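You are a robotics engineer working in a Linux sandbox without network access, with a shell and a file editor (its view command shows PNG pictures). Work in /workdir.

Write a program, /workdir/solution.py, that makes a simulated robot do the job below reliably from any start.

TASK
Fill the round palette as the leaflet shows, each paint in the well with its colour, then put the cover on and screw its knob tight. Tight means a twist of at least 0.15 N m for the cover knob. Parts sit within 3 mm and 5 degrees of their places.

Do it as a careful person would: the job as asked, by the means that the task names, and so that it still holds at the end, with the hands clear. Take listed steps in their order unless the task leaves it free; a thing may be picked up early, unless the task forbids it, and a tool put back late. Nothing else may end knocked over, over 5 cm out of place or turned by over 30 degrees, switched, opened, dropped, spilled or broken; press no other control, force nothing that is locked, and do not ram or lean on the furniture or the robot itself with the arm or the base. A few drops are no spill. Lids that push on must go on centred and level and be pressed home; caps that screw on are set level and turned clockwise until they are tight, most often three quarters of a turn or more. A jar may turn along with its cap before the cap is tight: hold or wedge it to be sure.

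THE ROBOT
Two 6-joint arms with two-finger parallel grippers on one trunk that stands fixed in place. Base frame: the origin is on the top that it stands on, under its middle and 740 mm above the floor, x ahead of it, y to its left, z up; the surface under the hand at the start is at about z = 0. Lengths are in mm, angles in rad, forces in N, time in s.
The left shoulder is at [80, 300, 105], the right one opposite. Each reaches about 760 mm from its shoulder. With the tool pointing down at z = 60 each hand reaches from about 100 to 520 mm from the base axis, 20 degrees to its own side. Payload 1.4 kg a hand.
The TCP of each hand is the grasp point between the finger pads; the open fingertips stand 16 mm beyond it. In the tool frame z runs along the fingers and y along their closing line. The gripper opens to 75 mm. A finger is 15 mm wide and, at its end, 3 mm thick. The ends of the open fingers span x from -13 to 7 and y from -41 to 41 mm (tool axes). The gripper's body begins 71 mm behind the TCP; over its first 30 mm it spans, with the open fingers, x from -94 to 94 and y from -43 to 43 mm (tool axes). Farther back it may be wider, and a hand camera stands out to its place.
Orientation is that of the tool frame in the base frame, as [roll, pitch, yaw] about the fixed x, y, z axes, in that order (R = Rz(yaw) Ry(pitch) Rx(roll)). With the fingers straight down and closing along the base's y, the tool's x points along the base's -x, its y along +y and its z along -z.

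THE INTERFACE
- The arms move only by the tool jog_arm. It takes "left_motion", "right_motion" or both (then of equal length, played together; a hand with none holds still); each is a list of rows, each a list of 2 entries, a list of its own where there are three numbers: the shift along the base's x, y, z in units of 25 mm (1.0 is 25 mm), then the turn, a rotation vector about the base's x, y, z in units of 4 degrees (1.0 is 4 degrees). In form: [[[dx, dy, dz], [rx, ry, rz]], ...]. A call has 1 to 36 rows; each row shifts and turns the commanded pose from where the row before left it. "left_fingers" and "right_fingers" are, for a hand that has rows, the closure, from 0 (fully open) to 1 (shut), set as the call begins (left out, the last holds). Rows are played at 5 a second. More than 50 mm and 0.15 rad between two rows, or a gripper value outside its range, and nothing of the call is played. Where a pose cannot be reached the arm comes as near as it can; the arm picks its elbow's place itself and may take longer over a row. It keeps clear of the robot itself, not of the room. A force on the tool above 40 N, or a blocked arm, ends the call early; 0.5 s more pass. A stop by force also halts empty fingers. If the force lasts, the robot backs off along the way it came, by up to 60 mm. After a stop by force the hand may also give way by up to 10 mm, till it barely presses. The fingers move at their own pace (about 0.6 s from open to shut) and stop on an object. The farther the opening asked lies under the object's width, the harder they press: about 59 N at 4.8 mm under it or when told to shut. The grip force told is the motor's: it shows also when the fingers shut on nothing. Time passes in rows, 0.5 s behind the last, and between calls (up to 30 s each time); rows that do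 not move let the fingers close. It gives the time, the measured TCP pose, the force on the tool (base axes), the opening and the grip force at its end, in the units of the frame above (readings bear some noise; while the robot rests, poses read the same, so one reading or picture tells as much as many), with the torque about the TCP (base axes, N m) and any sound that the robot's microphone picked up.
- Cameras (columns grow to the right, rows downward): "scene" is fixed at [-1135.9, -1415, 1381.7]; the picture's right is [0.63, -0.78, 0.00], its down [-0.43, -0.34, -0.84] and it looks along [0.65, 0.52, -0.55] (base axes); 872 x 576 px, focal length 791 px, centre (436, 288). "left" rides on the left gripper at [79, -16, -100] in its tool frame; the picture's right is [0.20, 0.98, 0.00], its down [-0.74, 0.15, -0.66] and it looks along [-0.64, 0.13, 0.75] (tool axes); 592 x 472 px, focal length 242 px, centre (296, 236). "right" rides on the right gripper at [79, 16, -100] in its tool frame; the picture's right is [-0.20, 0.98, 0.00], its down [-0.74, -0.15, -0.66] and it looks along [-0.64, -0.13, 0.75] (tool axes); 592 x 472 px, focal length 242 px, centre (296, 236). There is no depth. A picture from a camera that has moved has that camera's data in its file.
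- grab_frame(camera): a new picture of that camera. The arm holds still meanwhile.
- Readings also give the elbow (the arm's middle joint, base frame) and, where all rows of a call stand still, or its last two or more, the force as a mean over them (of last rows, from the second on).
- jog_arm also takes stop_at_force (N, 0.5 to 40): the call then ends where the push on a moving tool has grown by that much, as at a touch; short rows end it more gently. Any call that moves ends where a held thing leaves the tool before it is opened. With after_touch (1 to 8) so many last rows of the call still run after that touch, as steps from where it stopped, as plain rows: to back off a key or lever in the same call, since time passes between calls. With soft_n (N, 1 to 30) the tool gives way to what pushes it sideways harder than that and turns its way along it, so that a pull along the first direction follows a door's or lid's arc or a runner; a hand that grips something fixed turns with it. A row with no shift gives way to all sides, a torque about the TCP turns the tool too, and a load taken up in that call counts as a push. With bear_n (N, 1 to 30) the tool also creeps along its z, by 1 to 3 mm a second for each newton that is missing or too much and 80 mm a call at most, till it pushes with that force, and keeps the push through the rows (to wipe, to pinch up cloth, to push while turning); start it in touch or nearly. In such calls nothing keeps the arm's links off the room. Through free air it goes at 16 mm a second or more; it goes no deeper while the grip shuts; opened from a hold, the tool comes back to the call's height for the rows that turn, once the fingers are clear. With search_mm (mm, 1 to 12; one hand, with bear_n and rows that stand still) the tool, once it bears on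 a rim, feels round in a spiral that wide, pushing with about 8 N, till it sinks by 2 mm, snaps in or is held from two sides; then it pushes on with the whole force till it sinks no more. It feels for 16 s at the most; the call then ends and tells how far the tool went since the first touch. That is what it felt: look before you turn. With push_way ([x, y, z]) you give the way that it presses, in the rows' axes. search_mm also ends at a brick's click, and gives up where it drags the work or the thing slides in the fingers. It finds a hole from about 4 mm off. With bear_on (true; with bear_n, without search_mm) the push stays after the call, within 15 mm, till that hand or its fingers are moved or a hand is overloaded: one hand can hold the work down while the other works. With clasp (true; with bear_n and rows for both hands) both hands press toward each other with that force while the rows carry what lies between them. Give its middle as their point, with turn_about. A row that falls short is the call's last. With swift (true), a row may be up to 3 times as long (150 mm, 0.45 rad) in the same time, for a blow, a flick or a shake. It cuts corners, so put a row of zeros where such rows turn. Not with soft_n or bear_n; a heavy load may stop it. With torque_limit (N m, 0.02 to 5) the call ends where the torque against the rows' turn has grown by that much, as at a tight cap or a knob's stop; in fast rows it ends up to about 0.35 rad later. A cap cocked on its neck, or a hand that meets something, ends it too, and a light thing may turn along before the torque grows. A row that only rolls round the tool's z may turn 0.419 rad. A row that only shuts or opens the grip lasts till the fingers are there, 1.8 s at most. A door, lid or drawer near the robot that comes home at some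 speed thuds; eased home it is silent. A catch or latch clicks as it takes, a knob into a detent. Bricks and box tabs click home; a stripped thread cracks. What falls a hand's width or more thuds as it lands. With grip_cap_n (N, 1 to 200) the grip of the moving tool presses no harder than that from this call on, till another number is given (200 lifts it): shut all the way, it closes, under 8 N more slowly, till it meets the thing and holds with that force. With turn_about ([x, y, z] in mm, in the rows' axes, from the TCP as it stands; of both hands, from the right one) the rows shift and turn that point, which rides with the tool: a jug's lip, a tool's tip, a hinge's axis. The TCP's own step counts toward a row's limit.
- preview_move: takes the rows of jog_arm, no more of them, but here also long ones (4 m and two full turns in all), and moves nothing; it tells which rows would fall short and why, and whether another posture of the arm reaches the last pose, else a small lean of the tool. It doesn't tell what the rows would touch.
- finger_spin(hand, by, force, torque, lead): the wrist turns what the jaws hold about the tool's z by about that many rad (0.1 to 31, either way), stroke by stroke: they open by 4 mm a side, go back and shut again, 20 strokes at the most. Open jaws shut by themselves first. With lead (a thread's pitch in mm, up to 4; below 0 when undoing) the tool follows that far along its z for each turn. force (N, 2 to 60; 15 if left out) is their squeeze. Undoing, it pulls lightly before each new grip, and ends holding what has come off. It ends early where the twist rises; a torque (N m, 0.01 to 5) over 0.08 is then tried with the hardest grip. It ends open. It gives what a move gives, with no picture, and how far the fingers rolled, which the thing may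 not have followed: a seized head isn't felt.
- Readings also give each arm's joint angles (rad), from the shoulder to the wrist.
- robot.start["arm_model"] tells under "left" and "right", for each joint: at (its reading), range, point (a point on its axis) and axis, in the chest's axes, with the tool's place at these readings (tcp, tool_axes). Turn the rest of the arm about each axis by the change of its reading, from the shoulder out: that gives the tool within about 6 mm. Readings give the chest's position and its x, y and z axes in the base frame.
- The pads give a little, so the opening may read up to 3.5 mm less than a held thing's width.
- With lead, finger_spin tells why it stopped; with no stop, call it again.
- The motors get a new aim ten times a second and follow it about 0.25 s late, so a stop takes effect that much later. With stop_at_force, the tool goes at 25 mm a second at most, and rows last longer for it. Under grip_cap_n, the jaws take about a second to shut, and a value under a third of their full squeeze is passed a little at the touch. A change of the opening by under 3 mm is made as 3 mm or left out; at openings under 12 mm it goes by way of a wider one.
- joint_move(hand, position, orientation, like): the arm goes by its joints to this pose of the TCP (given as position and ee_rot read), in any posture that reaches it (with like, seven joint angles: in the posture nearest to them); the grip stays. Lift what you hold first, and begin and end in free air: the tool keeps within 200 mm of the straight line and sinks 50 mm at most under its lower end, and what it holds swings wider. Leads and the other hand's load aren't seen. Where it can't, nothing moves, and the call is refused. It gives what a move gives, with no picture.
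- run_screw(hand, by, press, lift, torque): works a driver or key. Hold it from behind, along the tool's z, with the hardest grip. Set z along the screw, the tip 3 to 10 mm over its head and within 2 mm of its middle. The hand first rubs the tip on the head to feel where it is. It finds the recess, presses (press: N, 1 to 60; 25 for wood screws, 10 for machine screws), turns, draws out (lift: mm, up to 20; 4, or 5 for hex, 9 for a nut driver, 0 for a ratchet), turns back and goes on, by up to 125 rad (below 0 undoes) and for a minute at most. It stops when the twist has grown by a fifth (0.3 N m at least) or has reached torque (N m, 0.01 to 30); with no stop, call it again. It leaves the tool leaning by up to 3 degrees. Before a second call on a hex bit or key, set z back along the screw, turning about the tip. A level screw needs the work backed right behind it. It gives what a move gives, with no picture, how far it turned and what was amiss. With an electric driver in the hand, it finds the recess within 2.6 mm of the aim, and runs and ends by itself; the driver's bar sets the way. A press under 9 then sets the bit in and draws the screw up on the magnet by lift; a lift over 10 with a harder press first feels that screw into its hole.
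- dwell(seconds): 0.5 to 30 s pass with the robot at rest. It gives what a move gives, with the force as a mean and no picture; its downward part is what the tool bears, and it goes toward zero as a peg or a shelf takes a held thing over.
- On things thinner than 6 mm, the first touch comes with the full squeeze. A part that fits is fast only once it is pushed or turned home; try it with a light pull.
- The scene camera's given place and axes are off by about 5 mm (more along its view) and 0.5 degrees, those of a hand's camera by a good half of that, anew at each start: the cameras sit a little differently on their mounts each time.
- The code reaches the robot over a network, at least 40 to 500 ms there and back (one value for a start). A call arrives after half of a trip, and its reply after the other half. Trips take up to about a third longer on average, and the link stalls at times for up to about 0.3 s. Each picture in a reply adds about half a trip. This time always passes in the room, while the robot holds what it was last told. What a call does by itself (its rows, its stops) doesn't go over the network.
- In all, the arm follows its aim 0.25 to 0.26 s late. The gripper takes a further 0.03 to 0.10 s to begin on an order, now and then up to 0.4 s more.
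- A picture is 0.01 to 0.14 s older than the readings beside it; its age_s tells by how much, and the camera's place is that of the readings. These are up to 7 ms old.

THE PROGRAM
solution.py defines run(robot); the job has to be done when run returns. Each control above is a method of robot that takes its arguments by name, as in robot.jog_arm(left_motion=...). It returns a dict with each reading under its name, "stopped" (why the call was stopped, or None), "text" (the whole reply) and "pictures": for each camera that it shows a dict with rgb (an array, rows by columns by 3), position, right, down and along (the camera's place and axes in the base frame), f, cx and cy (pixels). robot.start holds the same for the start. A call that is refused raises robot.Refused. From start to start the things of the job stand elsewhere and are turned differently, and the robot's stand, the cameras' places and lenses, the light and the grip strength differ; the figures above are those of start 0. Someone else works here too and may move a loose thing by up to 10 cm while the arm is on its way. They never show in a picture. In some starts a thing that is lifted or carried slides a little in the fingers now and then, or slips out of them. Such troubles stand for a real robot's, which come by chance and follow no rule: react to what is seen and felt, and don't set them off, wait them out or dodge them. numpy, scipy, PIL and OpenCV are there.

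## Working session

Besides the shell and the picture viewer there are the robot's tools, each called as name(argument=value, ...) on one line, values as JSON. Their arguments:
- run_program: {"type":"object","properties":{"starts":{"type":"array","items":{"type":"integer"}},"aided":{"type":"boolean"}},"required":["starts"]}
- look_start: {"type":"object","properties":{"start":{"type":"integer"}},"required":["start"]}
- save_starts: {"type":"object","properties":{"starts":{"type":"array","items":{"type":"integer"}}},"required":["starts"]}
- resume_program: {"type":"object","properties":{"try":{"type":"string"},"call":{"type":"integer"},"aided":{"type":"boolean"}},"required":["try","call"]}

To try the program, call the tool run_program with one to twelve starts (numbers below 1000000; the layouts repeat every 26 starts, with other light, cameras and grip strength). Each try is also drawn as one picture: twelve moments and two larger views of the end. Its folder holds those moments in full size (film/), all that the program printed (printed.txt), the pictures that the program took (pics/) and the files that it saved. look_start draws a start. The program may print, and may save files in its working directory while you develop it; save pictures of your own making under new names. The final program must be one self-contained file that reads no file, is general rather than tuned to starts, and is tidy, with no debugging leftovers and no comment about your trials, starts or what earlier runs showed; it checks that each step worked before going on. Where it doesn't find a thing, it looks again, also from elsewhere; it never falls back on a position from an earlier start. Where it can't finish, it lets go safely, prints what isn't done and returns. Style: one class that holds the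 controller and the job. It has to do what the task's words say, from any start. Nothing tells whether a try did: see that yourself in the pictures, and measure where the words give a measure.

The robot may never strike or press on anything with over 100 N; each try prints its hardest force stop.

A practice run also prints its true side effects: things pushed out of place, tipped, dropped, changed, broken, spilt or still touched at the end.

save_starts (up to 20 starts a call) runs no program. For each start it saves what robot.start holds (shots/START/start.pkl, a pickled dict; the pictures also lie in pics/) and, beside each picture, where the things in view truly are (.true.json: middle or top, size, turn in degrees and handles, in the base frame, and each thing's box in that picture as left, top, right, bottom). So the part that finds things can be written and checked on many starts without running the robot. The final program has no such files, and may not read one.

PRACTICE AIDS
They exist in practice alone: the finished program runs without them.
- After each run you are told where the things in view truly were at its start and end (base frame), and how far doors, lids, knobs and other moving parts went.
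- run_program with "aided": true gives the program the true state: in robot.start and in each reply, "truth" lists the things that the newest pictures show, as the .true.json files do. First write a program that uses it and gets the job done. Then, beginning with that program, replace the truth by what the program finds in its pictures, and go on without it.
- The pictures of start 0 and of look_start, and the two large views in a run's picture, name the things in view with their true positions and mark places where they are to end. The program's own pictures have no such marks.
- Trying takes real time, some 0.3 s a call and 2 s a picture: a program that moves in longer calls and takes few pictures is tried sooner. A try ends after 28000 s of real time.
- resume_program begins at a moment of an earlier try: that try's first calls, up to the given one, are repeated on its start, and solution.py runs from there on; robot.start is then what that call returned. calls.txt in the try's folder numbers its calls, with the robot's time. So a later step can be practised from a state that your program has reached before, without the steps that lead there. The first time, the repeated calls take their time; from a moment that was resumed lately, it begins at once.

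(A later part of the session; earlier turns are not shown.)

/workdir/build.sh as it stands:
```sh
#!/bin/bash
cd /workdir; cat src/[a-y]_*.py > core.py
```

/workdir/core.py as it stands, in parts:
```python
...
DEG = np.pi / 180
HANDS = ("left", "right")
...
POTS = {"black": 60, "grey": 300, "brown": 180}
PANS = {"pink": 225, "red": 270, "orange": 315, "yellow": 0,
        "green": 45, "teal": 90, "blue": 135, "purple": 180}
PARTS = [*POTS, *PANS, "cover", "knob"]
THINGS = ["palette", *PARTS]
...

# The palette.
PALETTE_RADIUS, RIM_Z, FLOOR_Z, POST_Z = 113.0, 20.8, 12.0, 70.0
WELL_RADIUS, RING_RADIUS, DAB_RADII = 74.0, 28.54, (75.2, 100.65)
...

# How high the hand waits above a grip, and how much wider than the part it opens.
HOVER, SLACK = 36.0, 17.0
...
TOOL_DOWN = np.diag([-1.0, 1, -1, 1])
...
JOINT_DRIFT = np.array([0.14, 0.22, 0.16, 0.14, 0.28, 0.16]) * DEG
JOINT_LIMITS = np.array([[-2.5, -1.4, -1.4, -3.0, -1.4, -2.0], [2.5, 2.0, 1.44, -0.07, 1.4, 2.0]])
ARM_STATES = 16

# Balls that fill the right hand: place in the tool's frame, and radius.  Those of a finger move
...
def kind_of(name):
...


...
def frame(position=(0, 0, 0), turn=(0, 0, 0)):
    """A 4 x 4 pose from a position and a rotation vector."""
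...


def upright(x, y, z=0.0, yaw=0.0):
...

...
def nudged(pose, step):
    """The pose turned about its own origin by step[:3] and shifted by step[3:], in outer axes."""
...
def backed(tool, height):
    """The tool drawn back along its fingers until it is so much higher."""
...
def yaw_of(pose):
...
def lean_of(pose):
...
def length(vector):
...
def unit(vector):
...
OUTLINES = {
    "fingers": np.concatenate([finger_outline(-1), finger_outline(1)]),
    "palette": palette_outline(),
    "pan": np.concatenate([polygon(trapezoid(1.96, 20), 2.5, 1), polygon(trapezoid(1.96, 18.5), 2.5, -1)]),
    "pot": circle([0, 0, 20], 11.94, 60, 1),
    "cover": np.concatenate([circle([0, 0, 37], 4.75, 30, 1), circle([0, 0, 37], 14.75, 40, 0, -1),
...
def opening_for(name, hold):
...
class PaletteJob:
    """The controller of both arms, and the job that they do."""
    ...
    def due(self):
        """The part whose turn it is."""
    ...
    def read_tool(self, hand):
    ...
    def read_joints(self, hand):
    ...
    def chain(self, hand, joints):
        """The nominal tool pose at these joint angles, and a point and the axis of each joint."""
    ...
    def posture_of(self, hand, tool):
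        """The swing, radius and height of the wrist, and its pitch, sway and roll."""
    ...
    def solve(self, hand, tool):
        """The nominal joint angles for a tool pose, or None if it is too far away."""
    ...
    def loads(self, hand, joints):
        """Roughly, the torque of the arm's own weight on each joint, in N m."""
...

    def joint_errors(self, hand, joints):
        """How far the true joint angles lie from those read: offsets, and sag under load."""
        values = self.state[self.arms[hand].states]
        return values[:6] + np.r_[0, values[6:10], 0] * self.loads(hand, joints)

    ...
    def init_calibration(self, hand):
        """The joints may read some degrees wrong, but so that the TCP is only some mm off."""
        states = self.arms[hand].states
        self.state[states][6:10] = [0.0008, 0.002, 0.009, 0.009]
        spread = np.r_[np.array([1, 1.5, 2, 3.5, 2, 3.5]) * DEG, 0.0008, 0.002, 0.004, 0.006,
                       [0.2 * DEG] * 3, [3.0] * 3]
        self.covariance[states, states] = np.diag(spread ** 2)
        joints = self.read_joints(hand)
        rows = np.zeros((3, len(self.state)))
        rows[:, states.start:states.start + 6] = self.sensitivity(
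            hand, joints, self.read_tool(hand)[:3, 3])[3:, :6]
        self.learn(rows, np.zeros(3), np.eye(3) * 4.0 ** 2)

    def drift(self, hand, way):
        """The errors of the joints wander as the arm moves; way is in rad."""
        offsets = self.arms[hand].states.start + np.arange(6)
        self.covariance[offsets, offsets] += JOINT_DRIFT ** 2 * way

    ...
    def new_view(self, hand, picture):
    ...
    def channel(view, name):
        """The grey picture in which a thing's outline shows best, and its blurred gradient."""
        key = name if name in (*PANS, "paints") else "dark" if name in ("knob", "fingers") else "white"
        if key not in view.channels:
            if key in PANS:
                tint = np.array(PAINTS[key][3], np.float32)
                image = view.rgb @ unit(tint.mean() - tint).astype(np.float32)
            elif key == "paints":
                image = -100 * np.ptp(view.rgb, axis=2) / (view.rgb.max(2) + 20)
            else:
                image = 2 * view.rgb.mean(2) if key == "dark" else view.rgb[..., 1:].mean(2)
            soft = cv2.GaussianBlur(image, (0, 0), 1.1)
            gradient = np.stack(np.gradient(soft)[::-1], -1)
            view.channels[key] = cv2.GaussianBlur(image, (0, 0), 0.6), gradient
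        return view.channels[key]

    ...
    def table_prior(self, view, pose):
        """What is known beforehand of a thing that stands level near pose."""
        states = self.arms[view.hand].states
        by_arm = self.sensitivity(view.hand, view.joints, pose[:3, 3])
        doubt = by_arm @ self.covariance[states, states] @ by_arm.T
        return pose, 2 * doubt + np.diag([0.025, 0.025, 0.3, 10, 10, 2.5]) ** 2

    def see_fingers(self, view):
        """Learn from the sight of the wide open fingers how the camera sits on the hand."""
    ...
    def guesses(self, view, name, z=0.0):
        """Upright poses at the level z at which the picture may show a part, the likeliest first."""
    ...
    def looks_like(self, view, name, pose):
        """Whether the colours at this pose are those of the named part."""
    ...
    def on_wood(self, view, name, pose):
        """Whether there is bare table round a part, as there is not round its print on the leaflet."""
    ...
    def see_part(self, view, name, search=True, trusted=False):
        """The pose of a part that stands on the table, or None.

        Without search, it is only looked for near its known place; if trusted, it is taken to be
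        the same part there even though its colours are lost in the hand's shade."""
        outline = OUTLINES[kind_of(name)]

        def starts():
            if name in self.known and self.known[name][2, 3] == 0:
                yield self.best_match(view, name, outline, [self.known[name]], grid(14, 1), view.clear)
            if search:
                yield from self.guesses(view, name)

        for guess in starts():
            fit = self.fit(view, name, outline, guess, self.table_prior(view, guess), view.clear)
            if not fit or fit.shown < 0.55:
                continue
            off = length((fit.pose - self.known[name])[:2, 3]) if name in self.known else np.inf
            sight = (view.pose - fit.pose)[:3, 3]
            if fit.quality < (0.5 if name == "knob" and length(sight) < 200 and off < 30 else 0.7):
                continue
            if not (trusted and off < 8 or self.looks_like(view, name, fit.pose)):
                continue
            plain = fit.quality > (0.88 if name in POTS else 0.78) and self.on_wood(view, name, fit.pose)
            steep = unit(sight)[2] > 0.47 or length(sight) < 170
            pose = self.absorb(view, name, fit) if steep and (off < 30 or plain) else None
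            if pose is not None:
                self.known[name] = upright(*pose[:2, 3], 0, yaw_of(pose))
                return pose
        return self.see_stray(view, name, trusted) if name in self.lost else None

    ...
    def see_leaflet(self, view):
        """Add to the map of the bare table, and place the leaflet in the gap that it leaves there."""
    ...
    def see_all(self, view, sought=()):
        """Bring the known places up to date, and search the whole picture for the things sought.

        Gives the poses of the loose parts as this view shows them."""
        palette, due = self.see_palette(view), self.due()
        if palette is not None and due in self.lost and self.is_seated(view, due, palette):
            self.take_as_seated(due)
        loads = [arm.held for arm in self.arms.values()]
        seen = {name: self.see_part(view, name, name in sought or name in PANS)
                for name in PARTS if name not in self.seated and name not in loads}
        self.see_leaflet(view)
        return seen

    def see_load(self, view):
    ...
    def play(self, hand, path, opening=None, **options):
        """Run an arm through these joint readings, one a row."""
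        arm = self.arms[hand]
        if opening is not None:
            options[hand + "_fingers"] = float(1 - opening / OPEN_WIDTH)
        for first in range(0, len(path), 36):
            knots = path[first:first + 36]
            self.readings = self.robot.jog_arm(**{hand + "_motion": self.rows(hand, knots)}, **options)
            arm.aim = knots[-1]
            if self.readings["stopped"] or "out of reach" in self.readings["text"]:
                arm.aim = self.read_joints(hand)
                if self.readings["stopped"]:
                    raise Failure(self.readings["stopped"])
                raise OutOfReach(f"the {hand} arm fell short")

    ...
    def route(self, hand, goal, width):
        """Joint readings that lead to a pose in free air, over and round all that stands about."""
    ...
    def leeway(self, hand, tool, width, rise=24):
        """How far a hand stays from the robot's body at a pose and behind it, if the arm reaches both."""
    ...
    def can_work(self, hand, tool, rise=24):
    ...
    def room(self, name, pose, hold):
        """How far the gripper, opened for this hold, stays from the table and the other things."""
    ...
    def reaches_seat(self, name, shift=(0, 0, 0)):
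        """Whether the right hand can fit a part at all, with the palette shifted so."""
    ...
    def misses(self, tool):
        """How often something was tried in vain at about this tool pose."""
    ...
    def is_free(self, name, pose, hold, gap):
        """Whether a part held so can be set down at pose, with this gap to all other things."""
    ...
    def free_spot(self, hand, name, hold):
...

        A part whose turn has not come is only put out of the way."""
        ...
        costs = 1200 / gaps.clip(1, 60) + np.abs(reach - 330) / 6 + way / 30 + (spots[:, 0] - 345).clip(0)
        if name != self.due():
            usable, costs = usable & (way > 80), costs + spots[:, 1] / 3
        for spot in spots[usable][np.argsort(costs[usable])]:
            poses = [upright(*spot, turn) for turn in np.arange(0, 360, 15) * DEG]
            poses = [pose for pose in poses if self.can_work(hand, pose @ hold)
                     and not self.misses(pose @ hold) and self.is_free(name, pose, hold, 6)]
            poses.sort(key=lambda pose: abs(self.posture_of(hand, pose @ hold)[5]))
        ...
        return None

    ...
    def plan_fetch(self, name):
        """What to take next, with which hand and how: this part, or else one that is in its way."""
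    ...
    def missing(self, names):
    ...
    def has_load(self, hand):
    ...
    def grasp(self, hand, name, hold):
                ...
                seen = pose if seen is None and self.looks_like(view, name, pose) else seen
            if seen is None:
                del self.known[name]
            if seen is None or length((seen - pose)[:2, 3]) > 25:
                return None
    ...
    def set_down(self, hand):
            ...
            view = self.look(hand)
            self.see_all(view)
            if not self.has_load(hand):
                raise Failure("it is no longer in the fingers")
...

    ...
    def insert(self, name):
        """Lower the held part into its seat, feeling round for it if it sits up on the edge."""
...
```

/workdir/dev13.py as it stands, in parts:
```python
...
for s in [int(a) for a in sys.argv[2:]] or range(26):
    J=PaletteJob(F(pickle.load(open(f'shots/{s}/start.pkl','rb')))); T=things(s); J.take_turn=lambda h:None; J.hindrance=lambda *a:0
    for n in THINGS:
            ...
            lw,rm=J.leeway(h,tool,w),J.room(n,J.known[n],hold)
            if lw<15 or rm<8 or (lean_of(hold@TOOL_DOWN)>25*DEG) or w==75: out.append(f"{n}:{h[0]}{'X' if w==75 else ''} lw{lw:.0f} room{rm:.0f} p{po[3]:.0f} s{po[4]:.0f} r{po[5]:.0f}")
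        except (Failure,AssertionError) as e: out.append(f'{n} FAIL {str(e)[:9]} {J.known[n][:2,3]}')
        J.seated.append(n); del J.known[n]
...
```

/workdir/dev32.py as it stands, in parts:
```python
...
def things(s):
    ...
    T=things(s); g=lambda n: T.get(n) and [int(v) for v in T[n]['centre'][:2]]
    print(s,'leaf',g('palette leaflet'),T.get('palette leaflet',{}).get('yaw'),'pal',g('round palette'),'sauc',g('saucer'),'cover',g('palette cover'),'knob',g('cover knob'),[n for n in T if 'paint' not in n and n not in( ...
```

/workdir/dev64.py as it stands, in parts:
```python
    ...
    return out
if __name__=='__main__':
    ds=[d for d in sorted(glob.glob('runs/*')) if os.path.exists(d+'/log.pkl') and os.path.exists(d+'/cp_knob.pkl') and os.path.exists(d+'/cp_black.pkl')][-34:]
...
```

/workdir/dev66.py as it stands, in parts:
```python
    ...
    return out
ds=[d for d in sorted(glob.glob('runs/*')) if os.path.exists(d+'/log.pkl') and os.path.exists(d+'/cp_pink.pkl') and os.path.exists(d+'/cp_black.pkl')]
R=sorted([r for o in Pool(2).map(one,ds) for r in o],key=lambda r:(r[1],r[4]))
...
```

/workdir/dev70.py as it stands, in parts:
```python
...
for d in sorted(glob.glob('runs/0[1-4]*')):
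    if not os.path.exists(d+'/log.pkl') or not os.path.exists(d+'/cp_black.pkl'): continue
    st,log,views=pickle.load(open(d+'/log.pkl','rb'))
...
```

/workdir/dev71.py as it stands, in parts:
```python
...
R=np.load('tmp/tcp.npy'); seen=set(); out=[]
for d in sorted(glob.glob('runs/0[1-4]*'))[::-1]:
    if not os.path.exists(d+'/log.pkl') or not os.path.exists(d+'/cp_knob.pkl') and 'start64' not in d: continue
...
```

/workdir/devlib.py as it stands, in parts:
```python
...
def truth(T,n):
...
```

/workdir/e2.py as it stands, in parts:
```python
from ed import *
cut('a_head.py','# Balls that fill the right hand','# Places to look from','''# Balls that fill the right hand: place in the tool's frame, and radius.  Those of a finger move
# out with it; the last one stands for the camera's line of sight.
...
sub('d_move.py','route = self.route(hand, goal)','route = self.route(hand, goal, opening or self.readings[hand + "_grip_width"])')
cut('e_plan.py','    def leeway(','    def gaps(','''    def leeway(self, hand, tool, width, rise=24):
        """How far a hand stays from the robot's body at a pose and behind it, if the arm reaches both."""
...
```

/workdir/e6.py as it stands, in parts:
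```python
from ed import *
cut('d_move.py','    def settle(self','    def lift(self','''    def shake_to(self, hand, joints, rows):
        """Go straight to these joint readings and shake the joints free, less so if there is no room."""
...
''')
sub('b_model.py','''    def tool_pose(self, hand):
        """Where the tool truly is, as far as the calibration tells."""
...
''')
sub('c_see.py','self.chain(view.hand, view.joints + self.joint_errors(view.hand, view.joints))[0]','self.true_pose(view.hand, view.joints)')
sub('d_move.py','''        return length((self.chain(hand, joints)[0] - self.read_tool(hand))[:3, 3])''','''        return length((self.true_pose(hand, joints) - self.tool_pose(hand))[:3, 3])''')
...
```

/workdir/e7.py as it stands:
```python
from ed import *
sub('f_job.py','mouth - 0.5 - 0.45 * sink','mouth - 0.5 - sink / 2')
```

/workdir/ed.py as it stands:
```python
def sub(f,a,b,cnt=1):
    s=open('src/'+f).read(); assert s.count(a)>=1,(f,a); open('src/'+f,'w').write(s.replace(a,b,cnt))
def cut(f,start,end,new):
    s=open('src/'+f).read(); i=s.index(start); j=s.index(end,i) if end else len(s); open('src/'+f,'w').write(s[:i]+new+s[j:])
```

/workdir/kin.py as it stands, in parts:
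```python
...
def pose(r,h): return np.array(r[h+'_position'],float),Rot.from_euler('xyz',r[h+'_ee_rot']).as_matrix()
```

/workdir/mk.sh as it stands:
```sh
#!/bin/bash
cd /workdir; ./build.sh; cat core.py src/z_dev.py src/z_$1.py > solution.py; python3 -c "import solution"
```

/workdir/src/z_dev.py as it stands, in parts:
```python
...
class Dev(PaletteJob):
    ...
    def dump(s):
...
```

```bash
cd /workdir && cp core.py tmp/core_old.py && cp -r src tmp/src_before_shift && cat > e8.py <<'E'
from ed import *
sub('a_head.py','ARM_STATES = 16','''
# An arm's calibration: the offsets of its joints, their sag, a shift of the whole, its camera's mount.
OFFSETS, SAGS, SHIFT, MOUNT, ARM_STATES = slice(0, 6), slice(6, 10), slice(10, 13), slice(13, 19), 19''')
cut('b_model.py','    def joint_errors(','    def drift(','''    def calibration(self, hand):
        return self.state[self.arms[hand].states]

    def joint_errors(self, hand, joints):
        """How far the joint angles lie from those read: offsets, and sag under load."""
        values = self.calibration(hand)
        return values[OFFSETS] + np.r_[0, values[SAGS], 0] * self.loads(hand, joints)

    def true_pose(self, hand, joints):
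        """Where the tool truly is at these joint readings, as far as the calibration tells."""
        return frame(self.calibration(hand)[SHIFT]) @ self.chain(hand, joints + self.joint_errors(hand, joints))[0]

    def tool_pose(self, hand):
        return self.true_pose(hand, self.read_joints(hand))

    def joints_for(self, hand, tool, margin=0.0):
        """The joint readings at which the tool truly has this pose; None if it is out of reach."""
        true, joints = self.solve(hand, tool), self.solve(hand, frame(-self.calibration(hand)[SHIFT]) @ tool)
        if true is None or joints is None:
            return None
        both = np.array([true, joints - self.joint_errors(hand, joints)])
        inside = (both > JOINT_LIMITS[0] + margin) & (both < JOINT_LIMITS[1] - margin)
        return both[1] if inside.all() else None

    def mount_of(self, hand):
        return nudged(self.arms[hand].mount, self.calibration(hand)[MOUNT])

    def sensitivity(self, hand, joints, point):
        """How a thing seen at point turns and shifts with each of the arm's calibration values."""
        tool, points, axes = self.chain(hand, joints + self.joint_errors(hand, joints))
        camera, point = (tool @ self.arms[hand].mount)[:3, 3], point - self.calibration(hand)[SHIFT]
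        by_joint = np.hstack([axes, np.cross(axes, point - points)])
        by_sag = (by_joint * self.loads(hand, joints)[:, None])[1:5]
        own = tool[:3, :3].T
        return np.vstack([by_joint, by_sag, np.eye(6)[3:], np.hstack([own, np.cross(own, point - camera)]),
                          np.hstack([0 * own, own])]).T

    def init_calibration(self, hand):
        """The joints may read some degrees wrong, but the TCP is about where it is read at first."""
        states, joints = self.arms[hand].states, self.read_joints(hand)
        self.calibration(hand)[SAGS] = [0.0008, 0.002, 0.009, 0.009]
        spread = np.r_[np.array([1, 1, 1, 3, 2, 3]) * DEG, 0.0008, 0.002, 0.004, 0.006,
                       [100.0] * 3, [0.2 * DEG] * 3, [3.0] * 3]
        self.covariance[states, states] = np.diag(spread ** 2)
        tcp, rows = self.tool_pose(hand)[:3, 3], np.zeros((3, len(self.state)))
        rows[:, states][:, :MOUNT.start] = self.sensitivity(hand, joints, tcp)[3:, :MOUNT.start]
        self.learn(rows, self.read_tool(hand)[:3, 3] - tcp, np.eye(3) * 2.0 ** 2)

''')
sub('c_see.py','''            states = self.arms[view.hand].states
            rows = np.zeros((3, len(self.state)))
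            rows[:, states.start + 10:states.stop] = -self.sensitivity(
                view.hand, view.joints, view.tool[:3, 3])[3:, 10:]
''','''            rows = np.zeros((3, len(self.state)))
            rows[:, self.arms[view.hand].states][:, MOUNT] = -self.sensitivity(
                view.hand, view.joints, view.tool[:3, 3])[3:, MOUNT]
''')
sub('c_see.py','''        key = name if name in (*PANS, "paints") else''','''        key = name if name in (*PANS, "paints", "cover") else''')
sub('c_see.py','''            else:
                image = 2 * view.rgb.mean(2) if key == "dark" else view.rgb[..., 1:].mean(2)
''','''            else:
                image = view.rgb @ np.float32(MIXES[key])
''')
sub('a_head.py','''# The palette.
''','''# Mixes of red, green and blue in which dark things, white things and the clear cover stand out from wood.
MIXES = {"dark": (2 / 3, 2 / 3, 2 / 3), "white": (0, 0.5, 0.5), "cover": (-0.5, 0, 1.5)}

# The palette.
''')
E
PYTHONPATH=. python3 e8.py && ./build.sh && cat > dev72.py <<'E'
import sys,pickle,glob,os,importlib
sys.path.insert(0,'tmp')
import numpy as np
from PIL import Image
from multiprocessing import Pool
C=importlib.import_module(sys.argv[1]); np.set_printoptions(suppress=True,linewidth=170,precision=1)
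class Fake:
    def __init__(s,st): s.start=st
def tname(n): return {'palette':'round palette','cover':'palette cover','knob':'cover knob'}.get(n) or f"{n} paint {C.kind_of(n)}"
class JJ(C.PaletteJob):
    def learn(s,rows,res,noise):
        if len(res)==6: s.chi.append(res@np.linalg.solve(rows@s.covariance@rows.T+noise,res)); s.res.append(np.abs(res))
        super().learn(rows,res,noise)
    def drift(s,h,way):
        s.doubts+=way==10; super().drift(h,way)
def one(d):
    st,log,views=pickle.load(open(d+'/log.pkl','rb'))
    files=[f for f in sorted(glob.glob(d+'/pics/*.png'),key=lambda f:int(os.path.basename(f).split('_')[0])) if 'scene' not in f and not os.path.basename(f).startswith('000_')]
    JJ.chi=[]; JJ.res=[]; JJ.doubts=0; J=JJ(Fake(st)); L={n:r for n,name,kw,r in log}
    for h in C.HANDS:
        J.see_fingers(J.new_view(h,st['pictures'][h])); J.see_all(J.new_view(h,st['pictures'][h]),C.THINGS)
    errs=[]; first=None; surveyed=None; n0=next(int(l.split()[0][1:]) for l in open(d+'/notes.txt') if 'checkpoint' in l)
    for v,f in list(zip(views,files))[:int(sys.argv[2])]:
        h=v['hand']; J.readings=v['readings']; J.arms[h].held=v['held']; J.arms[h].grip=v['grip']; J.seated=list(v['seated'])
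        for s in J.seated: J.known.pop(s,None)
        pic=dict(st['pictures'][h]); pic['rgb']=np.array(Image.open(f).convert('RGB')); view=J.new_view(h,pic)
        if v['held']: J.known.pop(v['held'],None)
        seen=J.see_all(view,[n for n in J.missing(C.THINGS) if v['n']<=n0])
        if surveyed is None and not J.missing(C.THINGS): surveyed=v['n']
        for t in L[v['n']].get('truth') or []:
            for n,p in seen.items():
                if p is not None and tname(n)==t['name'] and t['centre'][2]<19: errs.append(np.linalg.norm(p[:2,3]-t['centre'][:2]))
    errs=np.array(errs); chi=np.array(J.chi); res=np.array(J.res)
    return '%s found by %s/%d n %d err %s chi %s res_z %s doubts %d'%(d[5:],surveyed,n0,len(chi),np.percentile(errs,[50,90,100]),np.percentile(chi,[50,90,99]),np.percentile(res[:,5],[50,90,99]),J.doubts)
ds=['runs/'+a for a in sys.argv[3:]]
for r in Pool(2).imap(one,ds): print(r,flush=True)
E
export OMP_NUM_THREADS=1; for m in core_old core; do echo $m; timeout 280 python3 dev72.py $m 70 040_start64 040_start68 040_start70 040_start73 040_start72 040_start66; done
```

```text
core_old
040_start64 found by 10/10 n 156 err [12.3 20.2 23.3] chi [ 3.2  9.4 27.4] res_z [1.  3.6 7.7] doubts 0
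040_start68 found by None/42 n 126 err [ 9.3 10.6 11.3] chi [ 3.4  8.5 19.7] res_z [1.9 4.6 8.8] doubts 0
040_start70 found by 10/10 n 168 err [13.5 15.3 16.4] chi [ 3.   9.3 17.4] res_z [0.8 3.  7.3] doubts 0
040_start73 found by 12/12 n 163 err [12.  24.1 30.1] chi [ 3.9  9.9 16.9] res_z [1.1 3.6 5.6] doubts 0
040_start72 found by 26/26 n 174 err [16.4 23.2 28.2] chi [ 3.5 10.6 28.2] res_z [1.  3.1 7.8] doubts 0
040_start66 found by 12/12 n 150 err [ 7.8 10.5 13.5] chi [ 3.1  9.3 16.3] res_z [0.9 3.7 5.5] doubts 0
core
040_start64 found by 10/10 n 155 err [1.  1.8 8.1] chi [ 3.2 10.9 27.7] res_z [1.  3.3 7.1] doubts 0
040_start68 found by 28/42 n 132 err [ 3.8  7.3 10.8] chi [ 3.2  8.3 19.7] res_z [2.  4.6 7.1] doubts 0
040_start70 found by 10/10 n 167 err [1.1 2.  3. ] chi [ 2.8  9.2 16.2] res_z [0.8 2.8 7.1] doubts 0
040_start73 found by 12/12 n 164 err [1.4 2.4 5. ] chi [ 3.8  9.4 14.3] res_z [1.1 3.3 5.3] doubts 0
040_start72 found by 26/26 n 182 err [1.6 4.1 7. ] chi [ 3.7  9.  26.4] res_z [1.  3.4 8.5] doubts 0
040_start66 found by 12/12 n 151 err [1.1 2.6 4. ] chi [ 3.   8.1 13.1] res_z [0.9 3.4 5.1] doubts 0
```

```bash
cd /workdir && cat > dev73.py <<'E'
import sys
from devlib import *
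from multiprocessing import Pool
def replay(d):
    st,log,views=pickle.load(open(d+'/log.pkl','rb'))
    files=[f for f in sorted(glob.glob(d+'/pics/*.png'),key=lambda f:int(os.path.basename(f).split('_')[0])) if 'scene' not in f and not os.path.basename(f).startswith('000_')]
    J=PaletteJob(Fake(st)); L={n:r for n,name,kw,r in log}
    for h in HANDS:
        J.see_fingers(J.new_view(h,st['pictures'][h])); J.see_all(J.new_view(h,st['pictures'][h]),THINGS)
    n0=next(int(l.split()[0][1:]) for l in open(d+'/notes.txt') if 'checkpoint' in l)
    for v,f in zip(views,files):
        h=v['hand']; J.readings=v['readings']; J.arms[h].held=v['held']; J.arms[h].grip=v['grip']; J.seated=list(v['seated'])
        for s in J.seated+[v['held']]: J.known.pop(s,None)
        pic=dict(st['pictures'][h]); pic['rgb']=np.array(Image.open(f).convert('RGB')); view=J.new_view(h,pic)
        yield J,v,view,L[v['n']].get('truth') or [],v['n']<=n0
def one(d):
    out=[]; k=0
    for J,v,view,T,survey in replay(d):
        if not survey or k>=8: break
        k+=1; J.see_all(view,J.missing(THINGS))
        for name in PARTS:
            t=truth(T,name); O=OUTLINES[kind_of(name)]; best={}
            for g in J.guesses(view,name):
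                fit=J.fit(view,name,O,g,J.table_prior(view,g),view.clear)
                if not fit or fit.shown<.55: continue
                sight=(view.pose-fit.pose)[:3,3]
                if unit(sight)[2]<.47: continue
                true=t is not None and length((fit.pose-t)[:2,3])<15
                like,wood=J.looks_like(view,name,fit.pose),J.on_wood(view,name,fit.pose)
                if true or like and wood: out.append((d,v['n'],name,true,fit.quality,like,wood,length(sight),fit.pose[:3,3]))
    return out
if __name__=='__main__':
    ds=[d for d in sorted(glob.glob('runs/0[2-4]*')) if os.path.exists(d+'/log.pkl') and os.path.exists(d+'/cp_black.pkl')]
    print(len(ds))
    R=[r for o in Pool(2).map(one,ds,1) for r in o]
    pickle.dump(R,open('tmp/marg.pkl','wb'))
E
OMP_NUM_THREADS=1 timeout 570 python3 dev73.py; cat > dev74.py <<'E'
import pickle,numpy as np,collections
from devlib import *
R=pickle.load(open('tmp/marg.pkl','rb'))
for name in PARTS:
    t=[r for r in R if r[2]==name and r[3]]; f=sorted([r for r in R if r[2]==name and not r[3]],key=lambda r:-r[4])
    q=np.array([r[4] for r in t]); best=collections.defaultdict(float)
    for r in t:
        if r[5] and r[6]: best[r[0]]=max(best[r[0]],r[4])
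    print(name,len(t),'q',np.percentile(q,[2,10,25,50]),'like %.2f wood %.2f'%(np.mean([r[5] for r in t]),np.mean([r[6] for r in t])),'worst best',np.sort(list(best.values()))[:4],'| false',[(round(r[4],2),r[0][5:],r[1],np.round(r[8][:2]).tolist()) for r in f[:2]])
E
python3 dev74.py
```

```text
44
black 88 q [0.47 0.78 0.96 1.  ] like 0.75 wood 1.00 worst best [0.88 0.9  0.91 0.92] | false []
grey 64 q [0.88 0.92 1.   1.  ] like 0.98 wood 1.00 worst best [0.9  0.92 0.92 0.93] | false [(np.float64(1.0), '026_start20', 11, [212.0, -428.0]), (np.float64(1.0), '040_start72', 11, [212.0, -428.0])]
brown 76 q [0.42 0.87 0.92 1.  ] like 0.88 wood 1.00 worst best [0.88 0.9  0.9  0.92] | false [(np.float64(1.0), '023_start42', 7, [184.0, -457.0]), (np.float64(0.71), '036_start62', 3, [470.0, -49.0])]
pink 76 q [0.86 1.   1.   1.  ] like 1.00 wood 1.00 worst best [1. 1. 1. 1.] | false []
red 88 q [0.86 1.   1.   1.  ] like 1.00 wood 1.00 worst best [1. 1. 1. 1.] | false []
orange 84 q [0.8 1.  1.  1. ] like 1.00 wood 1.00 worst best [1. 1. 1. 1.] | false []
yellow 91 q [0.99 1.   1.   1.  ] like 1.00 wood 1.00 worst best [1. 1. 1. 1.] | false [(np.float64(1.0), '023_start50', 3, [283.0, 75.0]), (np.float64(0.51), '023_start48', 11, [67.0, -524.0])]
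green 79 q [0.84 0.97 1.   1.  ] like 1.00 wood 1.00 worst best [0.97 0.98 0.99 0.99] | false []
teal 53 q [0.81 0.95 0.99 1.  ] like 1.00 wood 1.00 worst best [0.8  0.9  0.94 0.94] | false []
blue 103 q [0.76 0.87 0.93 1.  ] like 1.00 wood 1.00 worst best [0.9  0.92 0.93 0.93] | false [(np.float64(0.99), '023_start46', 3, [264.0, -26.0]), (np.float64(0.79), '023_start46', 12, [285.0, -2.0])]
purple 103 q [0.78 0.85 0.92 0.97] like 0.99 wood 1.00 worst best [0.85 0.87 0.87 0.9 ] | false []
cover 77 q [0.75 0.77 0.79 0.87] like 1.00 wood 1.00 worst best [0.77 0.78 0.78 0.78] | false [(np.float64(0.74), '023_start50', 3, [438.0, -456.0]), (np.float64(0.47), '036_start60', 16, [336.0, 19.0])]
knob 218 q [0.21 0.25 0.29 0.38] like 0.97 wood 1.00 worst best [0.84 0.87 0.87 0.88] | false [(np.float64(0.65), '036_start52', 18, [387.0, 434.0]), (np.float64(0.56), '023_start38', 5, [175.0, -354.0])]
```

```bash
cd /workdir && cat > dev75.py <<'E'
import pickle,numpy as np,collections
from devlib import *
R=pickle.load(open('tmp/marg.pkl','rb')); cache={}
def firsts(d):
    if d not in cache:
        st,log,views=pickle.load(open(d+'/log.pkl','rb')); T={}
        for r in [st]+[l[3] for l in log]:
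            for t in r.get('truth') or []: T.setdefault(t['name'],np.array(t['centre']))
        cache[d]=T
    return cache[d]
for r in R:
    if not r[3] and r[4]>0.6:
        T=firsts(r[0]); n=min(T,key=lambda k:length(T[k][:2]-r[8][:2])); print('false',r[0],r[1],r[2],'q %.2f dist %.0f'%(r[4],r[7]),np.round(r[8]),'nearest',n,T[n])
print([ (r[0][5:],r[1],r[2],round(r[4],2),round(r[7])) for r in R if r[3] and r[2] in POTS and not r[5] and r[4]>.8])
E
python3 dev75.py
```

```text
false runs/023_start42 7 brown q 1.00 dist 418 [ 184. -457.   -6.] nearest brown paint pot [ 188. -442.   10.]
false runs/023_start46 3 blue q 0.99 dist 292 [264. -26.   5.] nearest blue paint pan [278. -18.  10.]
false runs/023_start46 12 blue q 0.79 dist 399 [285.  -2.  10.] nearest blue paint pan [278. -18.  10.]
false runs/023_start48 11 grey q 0.87 dist 288 [ 194. -414.   -5.] nearest black paint pot [ 194. -411.   10.]
false runs/023_start50 3 yellow q 1.00 dist 373 [283.  75.  -3.] nearest yellow paint pan [298.  70.  10.]
false runs/023_start50 3 cover q 0.74 dist 401 [ 438. -456.   -1.] nearest palette cover [ 419. -462.   18.]
false runs/026_start20 11 grey q 1.00 dist 286 [ 212. -428.   -6.] nearest black paint pot [ 210. -421.   10.]
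false runs/036_start52 18 knob q 0.65 dist 360 [387. 434.   0.] nearest cover knob [462. 195.   9.]
false runs/036_start62 3 brown q 0.71 dist 377 [470. -49.  -0.] nearest orange paint pan [464. -34.  10.]
false runs/040_start72 11 grey q 1.00 dist 283 [ 212. -428.   -6.] nearest black paint pot [ 210. -421.   10.]
[('023_start31', 9, 'black', np.float64(1.0), 328), ('023_start48', 7, 'black', np.float64(1.0), 393), ('023_start48', 11, 'black', np.float64(0.87), 288), ('023_start49', 7, 'brown', np.float64(1.0), 442), ('024_start31', 9, 'black', np.float64(0.96), 326), ('026_start20', 7, 'black', np.float64(1.0), 402), ('026_start20', 11, 'black', np.float64(1.0), 286), ('036_start56', 7, 'black', np.float64(1.0), 380), ('036_start57', 9, 'black', np.float64(1.0), 331), ('036_start61', 9, 'black', np.float64(1.0), 397), ('040_start69', 7, 'brown', np.float64(1.0), 409), ('040_start69', 9, 'black', np.float64(1.0), 326), ('040_start72', 7, 'black', np.float64(1.0), 401), ('040_start72', 11, 'black', np.float64(1.0), 283)]
```

```bash
cd /workdir && cat > e9.py <<'E'
from ed import *
sub('a_head.py','''# How high the hand waits''','''# The share of a part's outline that has to lie on edges: near its known place, and anywhere else.
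MATCH = {"pan": (0.7, 0.75), "pot": (0.7, 0.85), "cover": (0.6, 0.65), "knob": (0.7, 0.76)}

# How high the hand waits''')
sub('c_see.py','''        outline = OUTLINES[kind_of(name)]

        def starts():
            if name in self.known and self.known[name][2, 3] == 0:''','''        outline, (near, anywhere) = OUTLINES[kind_of(name)], MATCH[kind_of(name)]

        def starts():
            if name in self.known and self.known[name][2, 3] == 0:''')
sub('c_see.py','''and off < 30 else 0.7):''','''and off < 30 else near):''')
sub('c_see.py','''fit.quality > (0.88 if name in POTS else 0.78) and''','''fit.quality > anywhere and''')
sub('c_see.py','''                self.known[name] = upright(*pose[:2, 3], 0, yaw_of(pose))
                return pose
''','''                self.known = {other: at for other, at in self.known.items() if length((at - pose)[:3, 3]) > 15}
                self.known[name] = upright(*pose[:2, 3], 0, yaw_of(pose))
                return pose
''')
sub('e_plan.py','''        if name != self.due():
            usable, costs''','''        for tool in self.tried:
            usable &= length(spots[:, :2] - tool[:2, 3]) > 50
        if name != self.due():
            usable, costs''')
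sub('e_plan.py','''            poses = [pose for pose in poses if self.can_work(hand, pose @ hold)
                     and not self.misses(pose @ hold) and self.is_free(name, pose, hold, 6)]''','''            poses = [pose for pose in poses if self.can_work(hand, pose @ hold) and self.is_free(name, pose, hold, 6)]''')
sub('f_job.py','''            self.see_all(view)
            if not self.has_load(hand):''','''            self.see_all(view, self.missing(PARTS))
            if not self.has_load(hand):''')
E
PYTHONPATH=. python3 e9.py && ./build.sh && awk 'length>116' core.py; grep -n "self.known\b" core.py | grep -E "for |del |pop"
```

```text
            poses = [pose for pose in poses if self.can_work(hand, pose @ hold) and self.is_free(name, pose, hold, 6)]
422:        self.known.pop(name, None)
426:        self.known.pop(name, None)
586:        for doubt in range(name not in self.known, 3 if name == "palette" else 2):
833:        guesses = [guess for guess in (self.palette_guess(view), self.known.get("palette")) if guess is not None]
946:                self.known = {other: at for other, at in self.known.items() if length((at - pose)[:3, 3]) > 15}
1357:        ways = [way for hand in HANDS for way in self.holds(hand, name, self.known[name], slants)]
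1411:        others = [other for other in self.known if other not in (name, "palette")]
1412:        for other in sorted(others, key=lambda other: length((self.known[other] - self.known[name])[:2, 3])):
1413:            pose = self.known.pop(other)
1440:        return [name for name in names if name not in self.known and name not in self.seated]
1483:                del self.known[name]
1603:            del self.known["palette"]
```

```bash
cd /workdir && cat > e10.py <<'E'
from ed import *
sub('c_see.py','''                self.known = {other: at for other, at in self.known.items() if length((at - pose)[:3, 3]) > 15}
''','')
sub('c_see.py','''        self.see_leaflet(view)
        return seen
''','''        if "grey" in seen and self.is_glare():
            del self.known["grey"]
            seen["grey"] = None
        self.see_leaflet(view)
        return seen

    def is_glare(self):
        """Whether what was taken for the grey pot is another one, with glare on its paint."""
        places = {pot: self.known[pot][:3, 3] for pot in POTS if pot in self.known}
        grey = places.pop("grey", np.inf)
        return any(length(place - grey) < 15 for place in places.values())
''')
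sub('f_job.py','''            if seen is None:
                del self.known[name]
''','''            if seen is None:
                self.known.pop(name, None)
''')
sub('e_plan.py','''            poses = [pose for pose in poses if self.can_work(hand, pose @ hold) and self.is_free(name, pose, hold, 6)]''','''            poses = [pose for pose in poses
                     if self.can_work(hand, pose @ hold) and self.is_free(name, pose, hold, 6)]''')
E
PYTHONPATH=. python3 e10.py && ./build.sh && awk 'length>116' core.py; cat dev32.py | head -30; cat > dev76.py <<'E'
import sys,time
from devlib import *
from dev32 import things
from dev73 import replay
from multiprocessing import Pool
class F(Fake):
    def preview_move(s,**k): return {}
def one(s):
    d=[d for d in sorted(glob.glob('runs/0[1-4]*')) if int(d.split('start')[1])%26==s and os.path.exists(d+'/cp_black.pkl') and os.path.exists(d+'/cp_pink.pkl')]
    f=f'tmp/cal_{s}.npy'
    if not os.path.exists(f):
        for k,(J,v,view,T,survey) in enumerate(replay(d[-1])):
            J.see_all(view,J.missing(THINGS) if survey else ())
            if k>45: break
        np.save(f,J.state)
    J=PaletteJob(F(pickle.load(open(f'shots/{s}/start.pkl','rb')))); J.state=np.load(f); T=things(s); J.take_turn=lambda h:None; J.hindrance=lambda *a:0
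    for n in THINGS:
        p=truth(T.values(),n)
        if p is not None: J.known[n]=p
    if 'palette leaflet' in T: J.leaflet=np.r_[np.array(T['palette leaflet']['centre'][:2])-[104,0],0]
    out=[]; t=time.time()
    for n in PARTS:
        if n not in J.known: continue
        try:
            if not J.reaches_seat(n): out.append(n+' SEAT')
            m,h,hold=J.plan_fetch(n); assert m==n,m; tool=J.known[n]@hold; w=opening_for(n,hold); J.route(h,backed(tool,36),w); po=J.posture_of(h,tool)/DEG
            lw,rm=J.leeway(h,tool,w),J.room(n,J.known[n],hold)
            if lw<15 or rm<8 or (lean_of(hold@TOOL_DOWN)>25*DEG) or w==75: out.append(f"{n}:{h[0]}{'X' if w==75 else ''} lw{lw:.0f} room{rm:.0f} p{po[3]:.0f} s{po[4]:.0f} r{po[5]:.0f}")
        except (Failure,AssertionError) as e: out.append(f'{n} FAIL {str(e)[:9]} {J.known[n][:2,3]}')
        J.seated.append(n); del J.known[n]
    return '%d %.0fs %s'%(s,time.time()-t,' | '.join(out))
for r in Pool(2).imap(one,[int(a) for a in sys.argv[1:]] or range(26)): print(r,flush=True)
E
OMP_NUM_THREADS=1 timeout 570 python3 dev76.py
```

```text
import json,glob
def things(s):
    out={}
    for f in sorted(glob.glob(f'shots/{s}/pics/*.true.json')):
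        T=json.load(open(f)); T=T if isinstance(T,list) else T.get('things',T)
        for t in T: out[t['name']]=t
    return out
if __name__=='__main__':
  for s in range(26):
    T=things(s); g=lambda n: T.get(n) and [int(v) for v in T[n]['centre'][:2]]
    print(s,'leaf',g('palette leaflet'),T.get('palette leaflet',{}).get('yaw'),'pal',g('round palette'),'sauc',g('saucer'),'cover',g('palette cover'),'knob',g('cover knob'),[n for n in T if 'paint' not in n and n not in('palette leaflet','round palette','saucer','palette cover','cover knob')], len(T))
0 6s 
1 7s 
2 5s brown:r lw12 room20 p0 s-0 r-20
3 7s grey:r lw6 room20 p0 s-0 r-57 | green:l lw60 room6 p-5 s-6 r-49
4 6s black:r lw14 room20 p0 s-0 r-26
5 6s grey:r lw-0 room20 p0 s-0 r-21 | brown:r lw5 room14 p32 s1 r-2 | green:r lw60 room3 p0 s-0 r-110 | teal:l lw29 room6 p0 s-0 r-29 | blue:r lw-4 room14 p-1 s6 r-7
6 5s 
7 5s black:r lw10 room20 p0 s-0 r-25
8 8s yellow:l lw0 room15 p24 s5 r-11
9 4s grey:r lw3 room20 p0 s-0 r-41
10 5s orange:r lw60 room4 p-5 s7 r55
11 6s red:r lw60 room4 p0 s-0 r48
12 5s 
13 6s grey:r lw6 room15 p22 s9 r-22
14 6s red:r lw60 room8 p0 s-0 r46
15 6s grey:r lw-0 room20 p0 s-0 r35 | brown:r lw11 room20 p0 s-0 r-29
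16 5s black:r lw5 room20 p0 s-0 r-19 | red:r lw60 room6 p0 s-0 r44
17 8s grey:r lw12 room15 p22 s10 r-23
18 7s black:r lw7 room20 p0 s-0 r-32
19 5s green:r lw60 room4 p-11 s-6 r63
20 6s 
21 7s 
22 7s 
23 7s black:r lw-3 room20 p0 s-0 r-29 | orange:r lw60 room6 p-9 s14 r57 | knob:l lw60 room14 p-11 s-30 r111
24 5s green:r lw60 room6 p-6 s15 r-113
25 7s 
```

```bash
cd /workdir && cat > e11.py <<'E'
from ed import *
sub('d_move.py','''                arm.aim = self.read_joints(hand)
                if self.readings["stopped"]:''','''                arm.aim = self.read_joints(hand)
                if "joint 4 at its end" in self.readings["text"]:
                    arm.aim[3] = PITCH_STOP
                if self.readings["stopped"]:''')
sub('a_head.py','''-0.07, 1.4, 2.0]])
''','''-0.07, 1.4, 2.0]])
PITCH_STOP = -0.035
''')
E
PYTHONPATH=. python3 e11.py && ./mk.sh full; sed -n '/^PITCH, TWIST/p' core.py
```

```text
PITCH, TWIST = 1.25, 0.3
```

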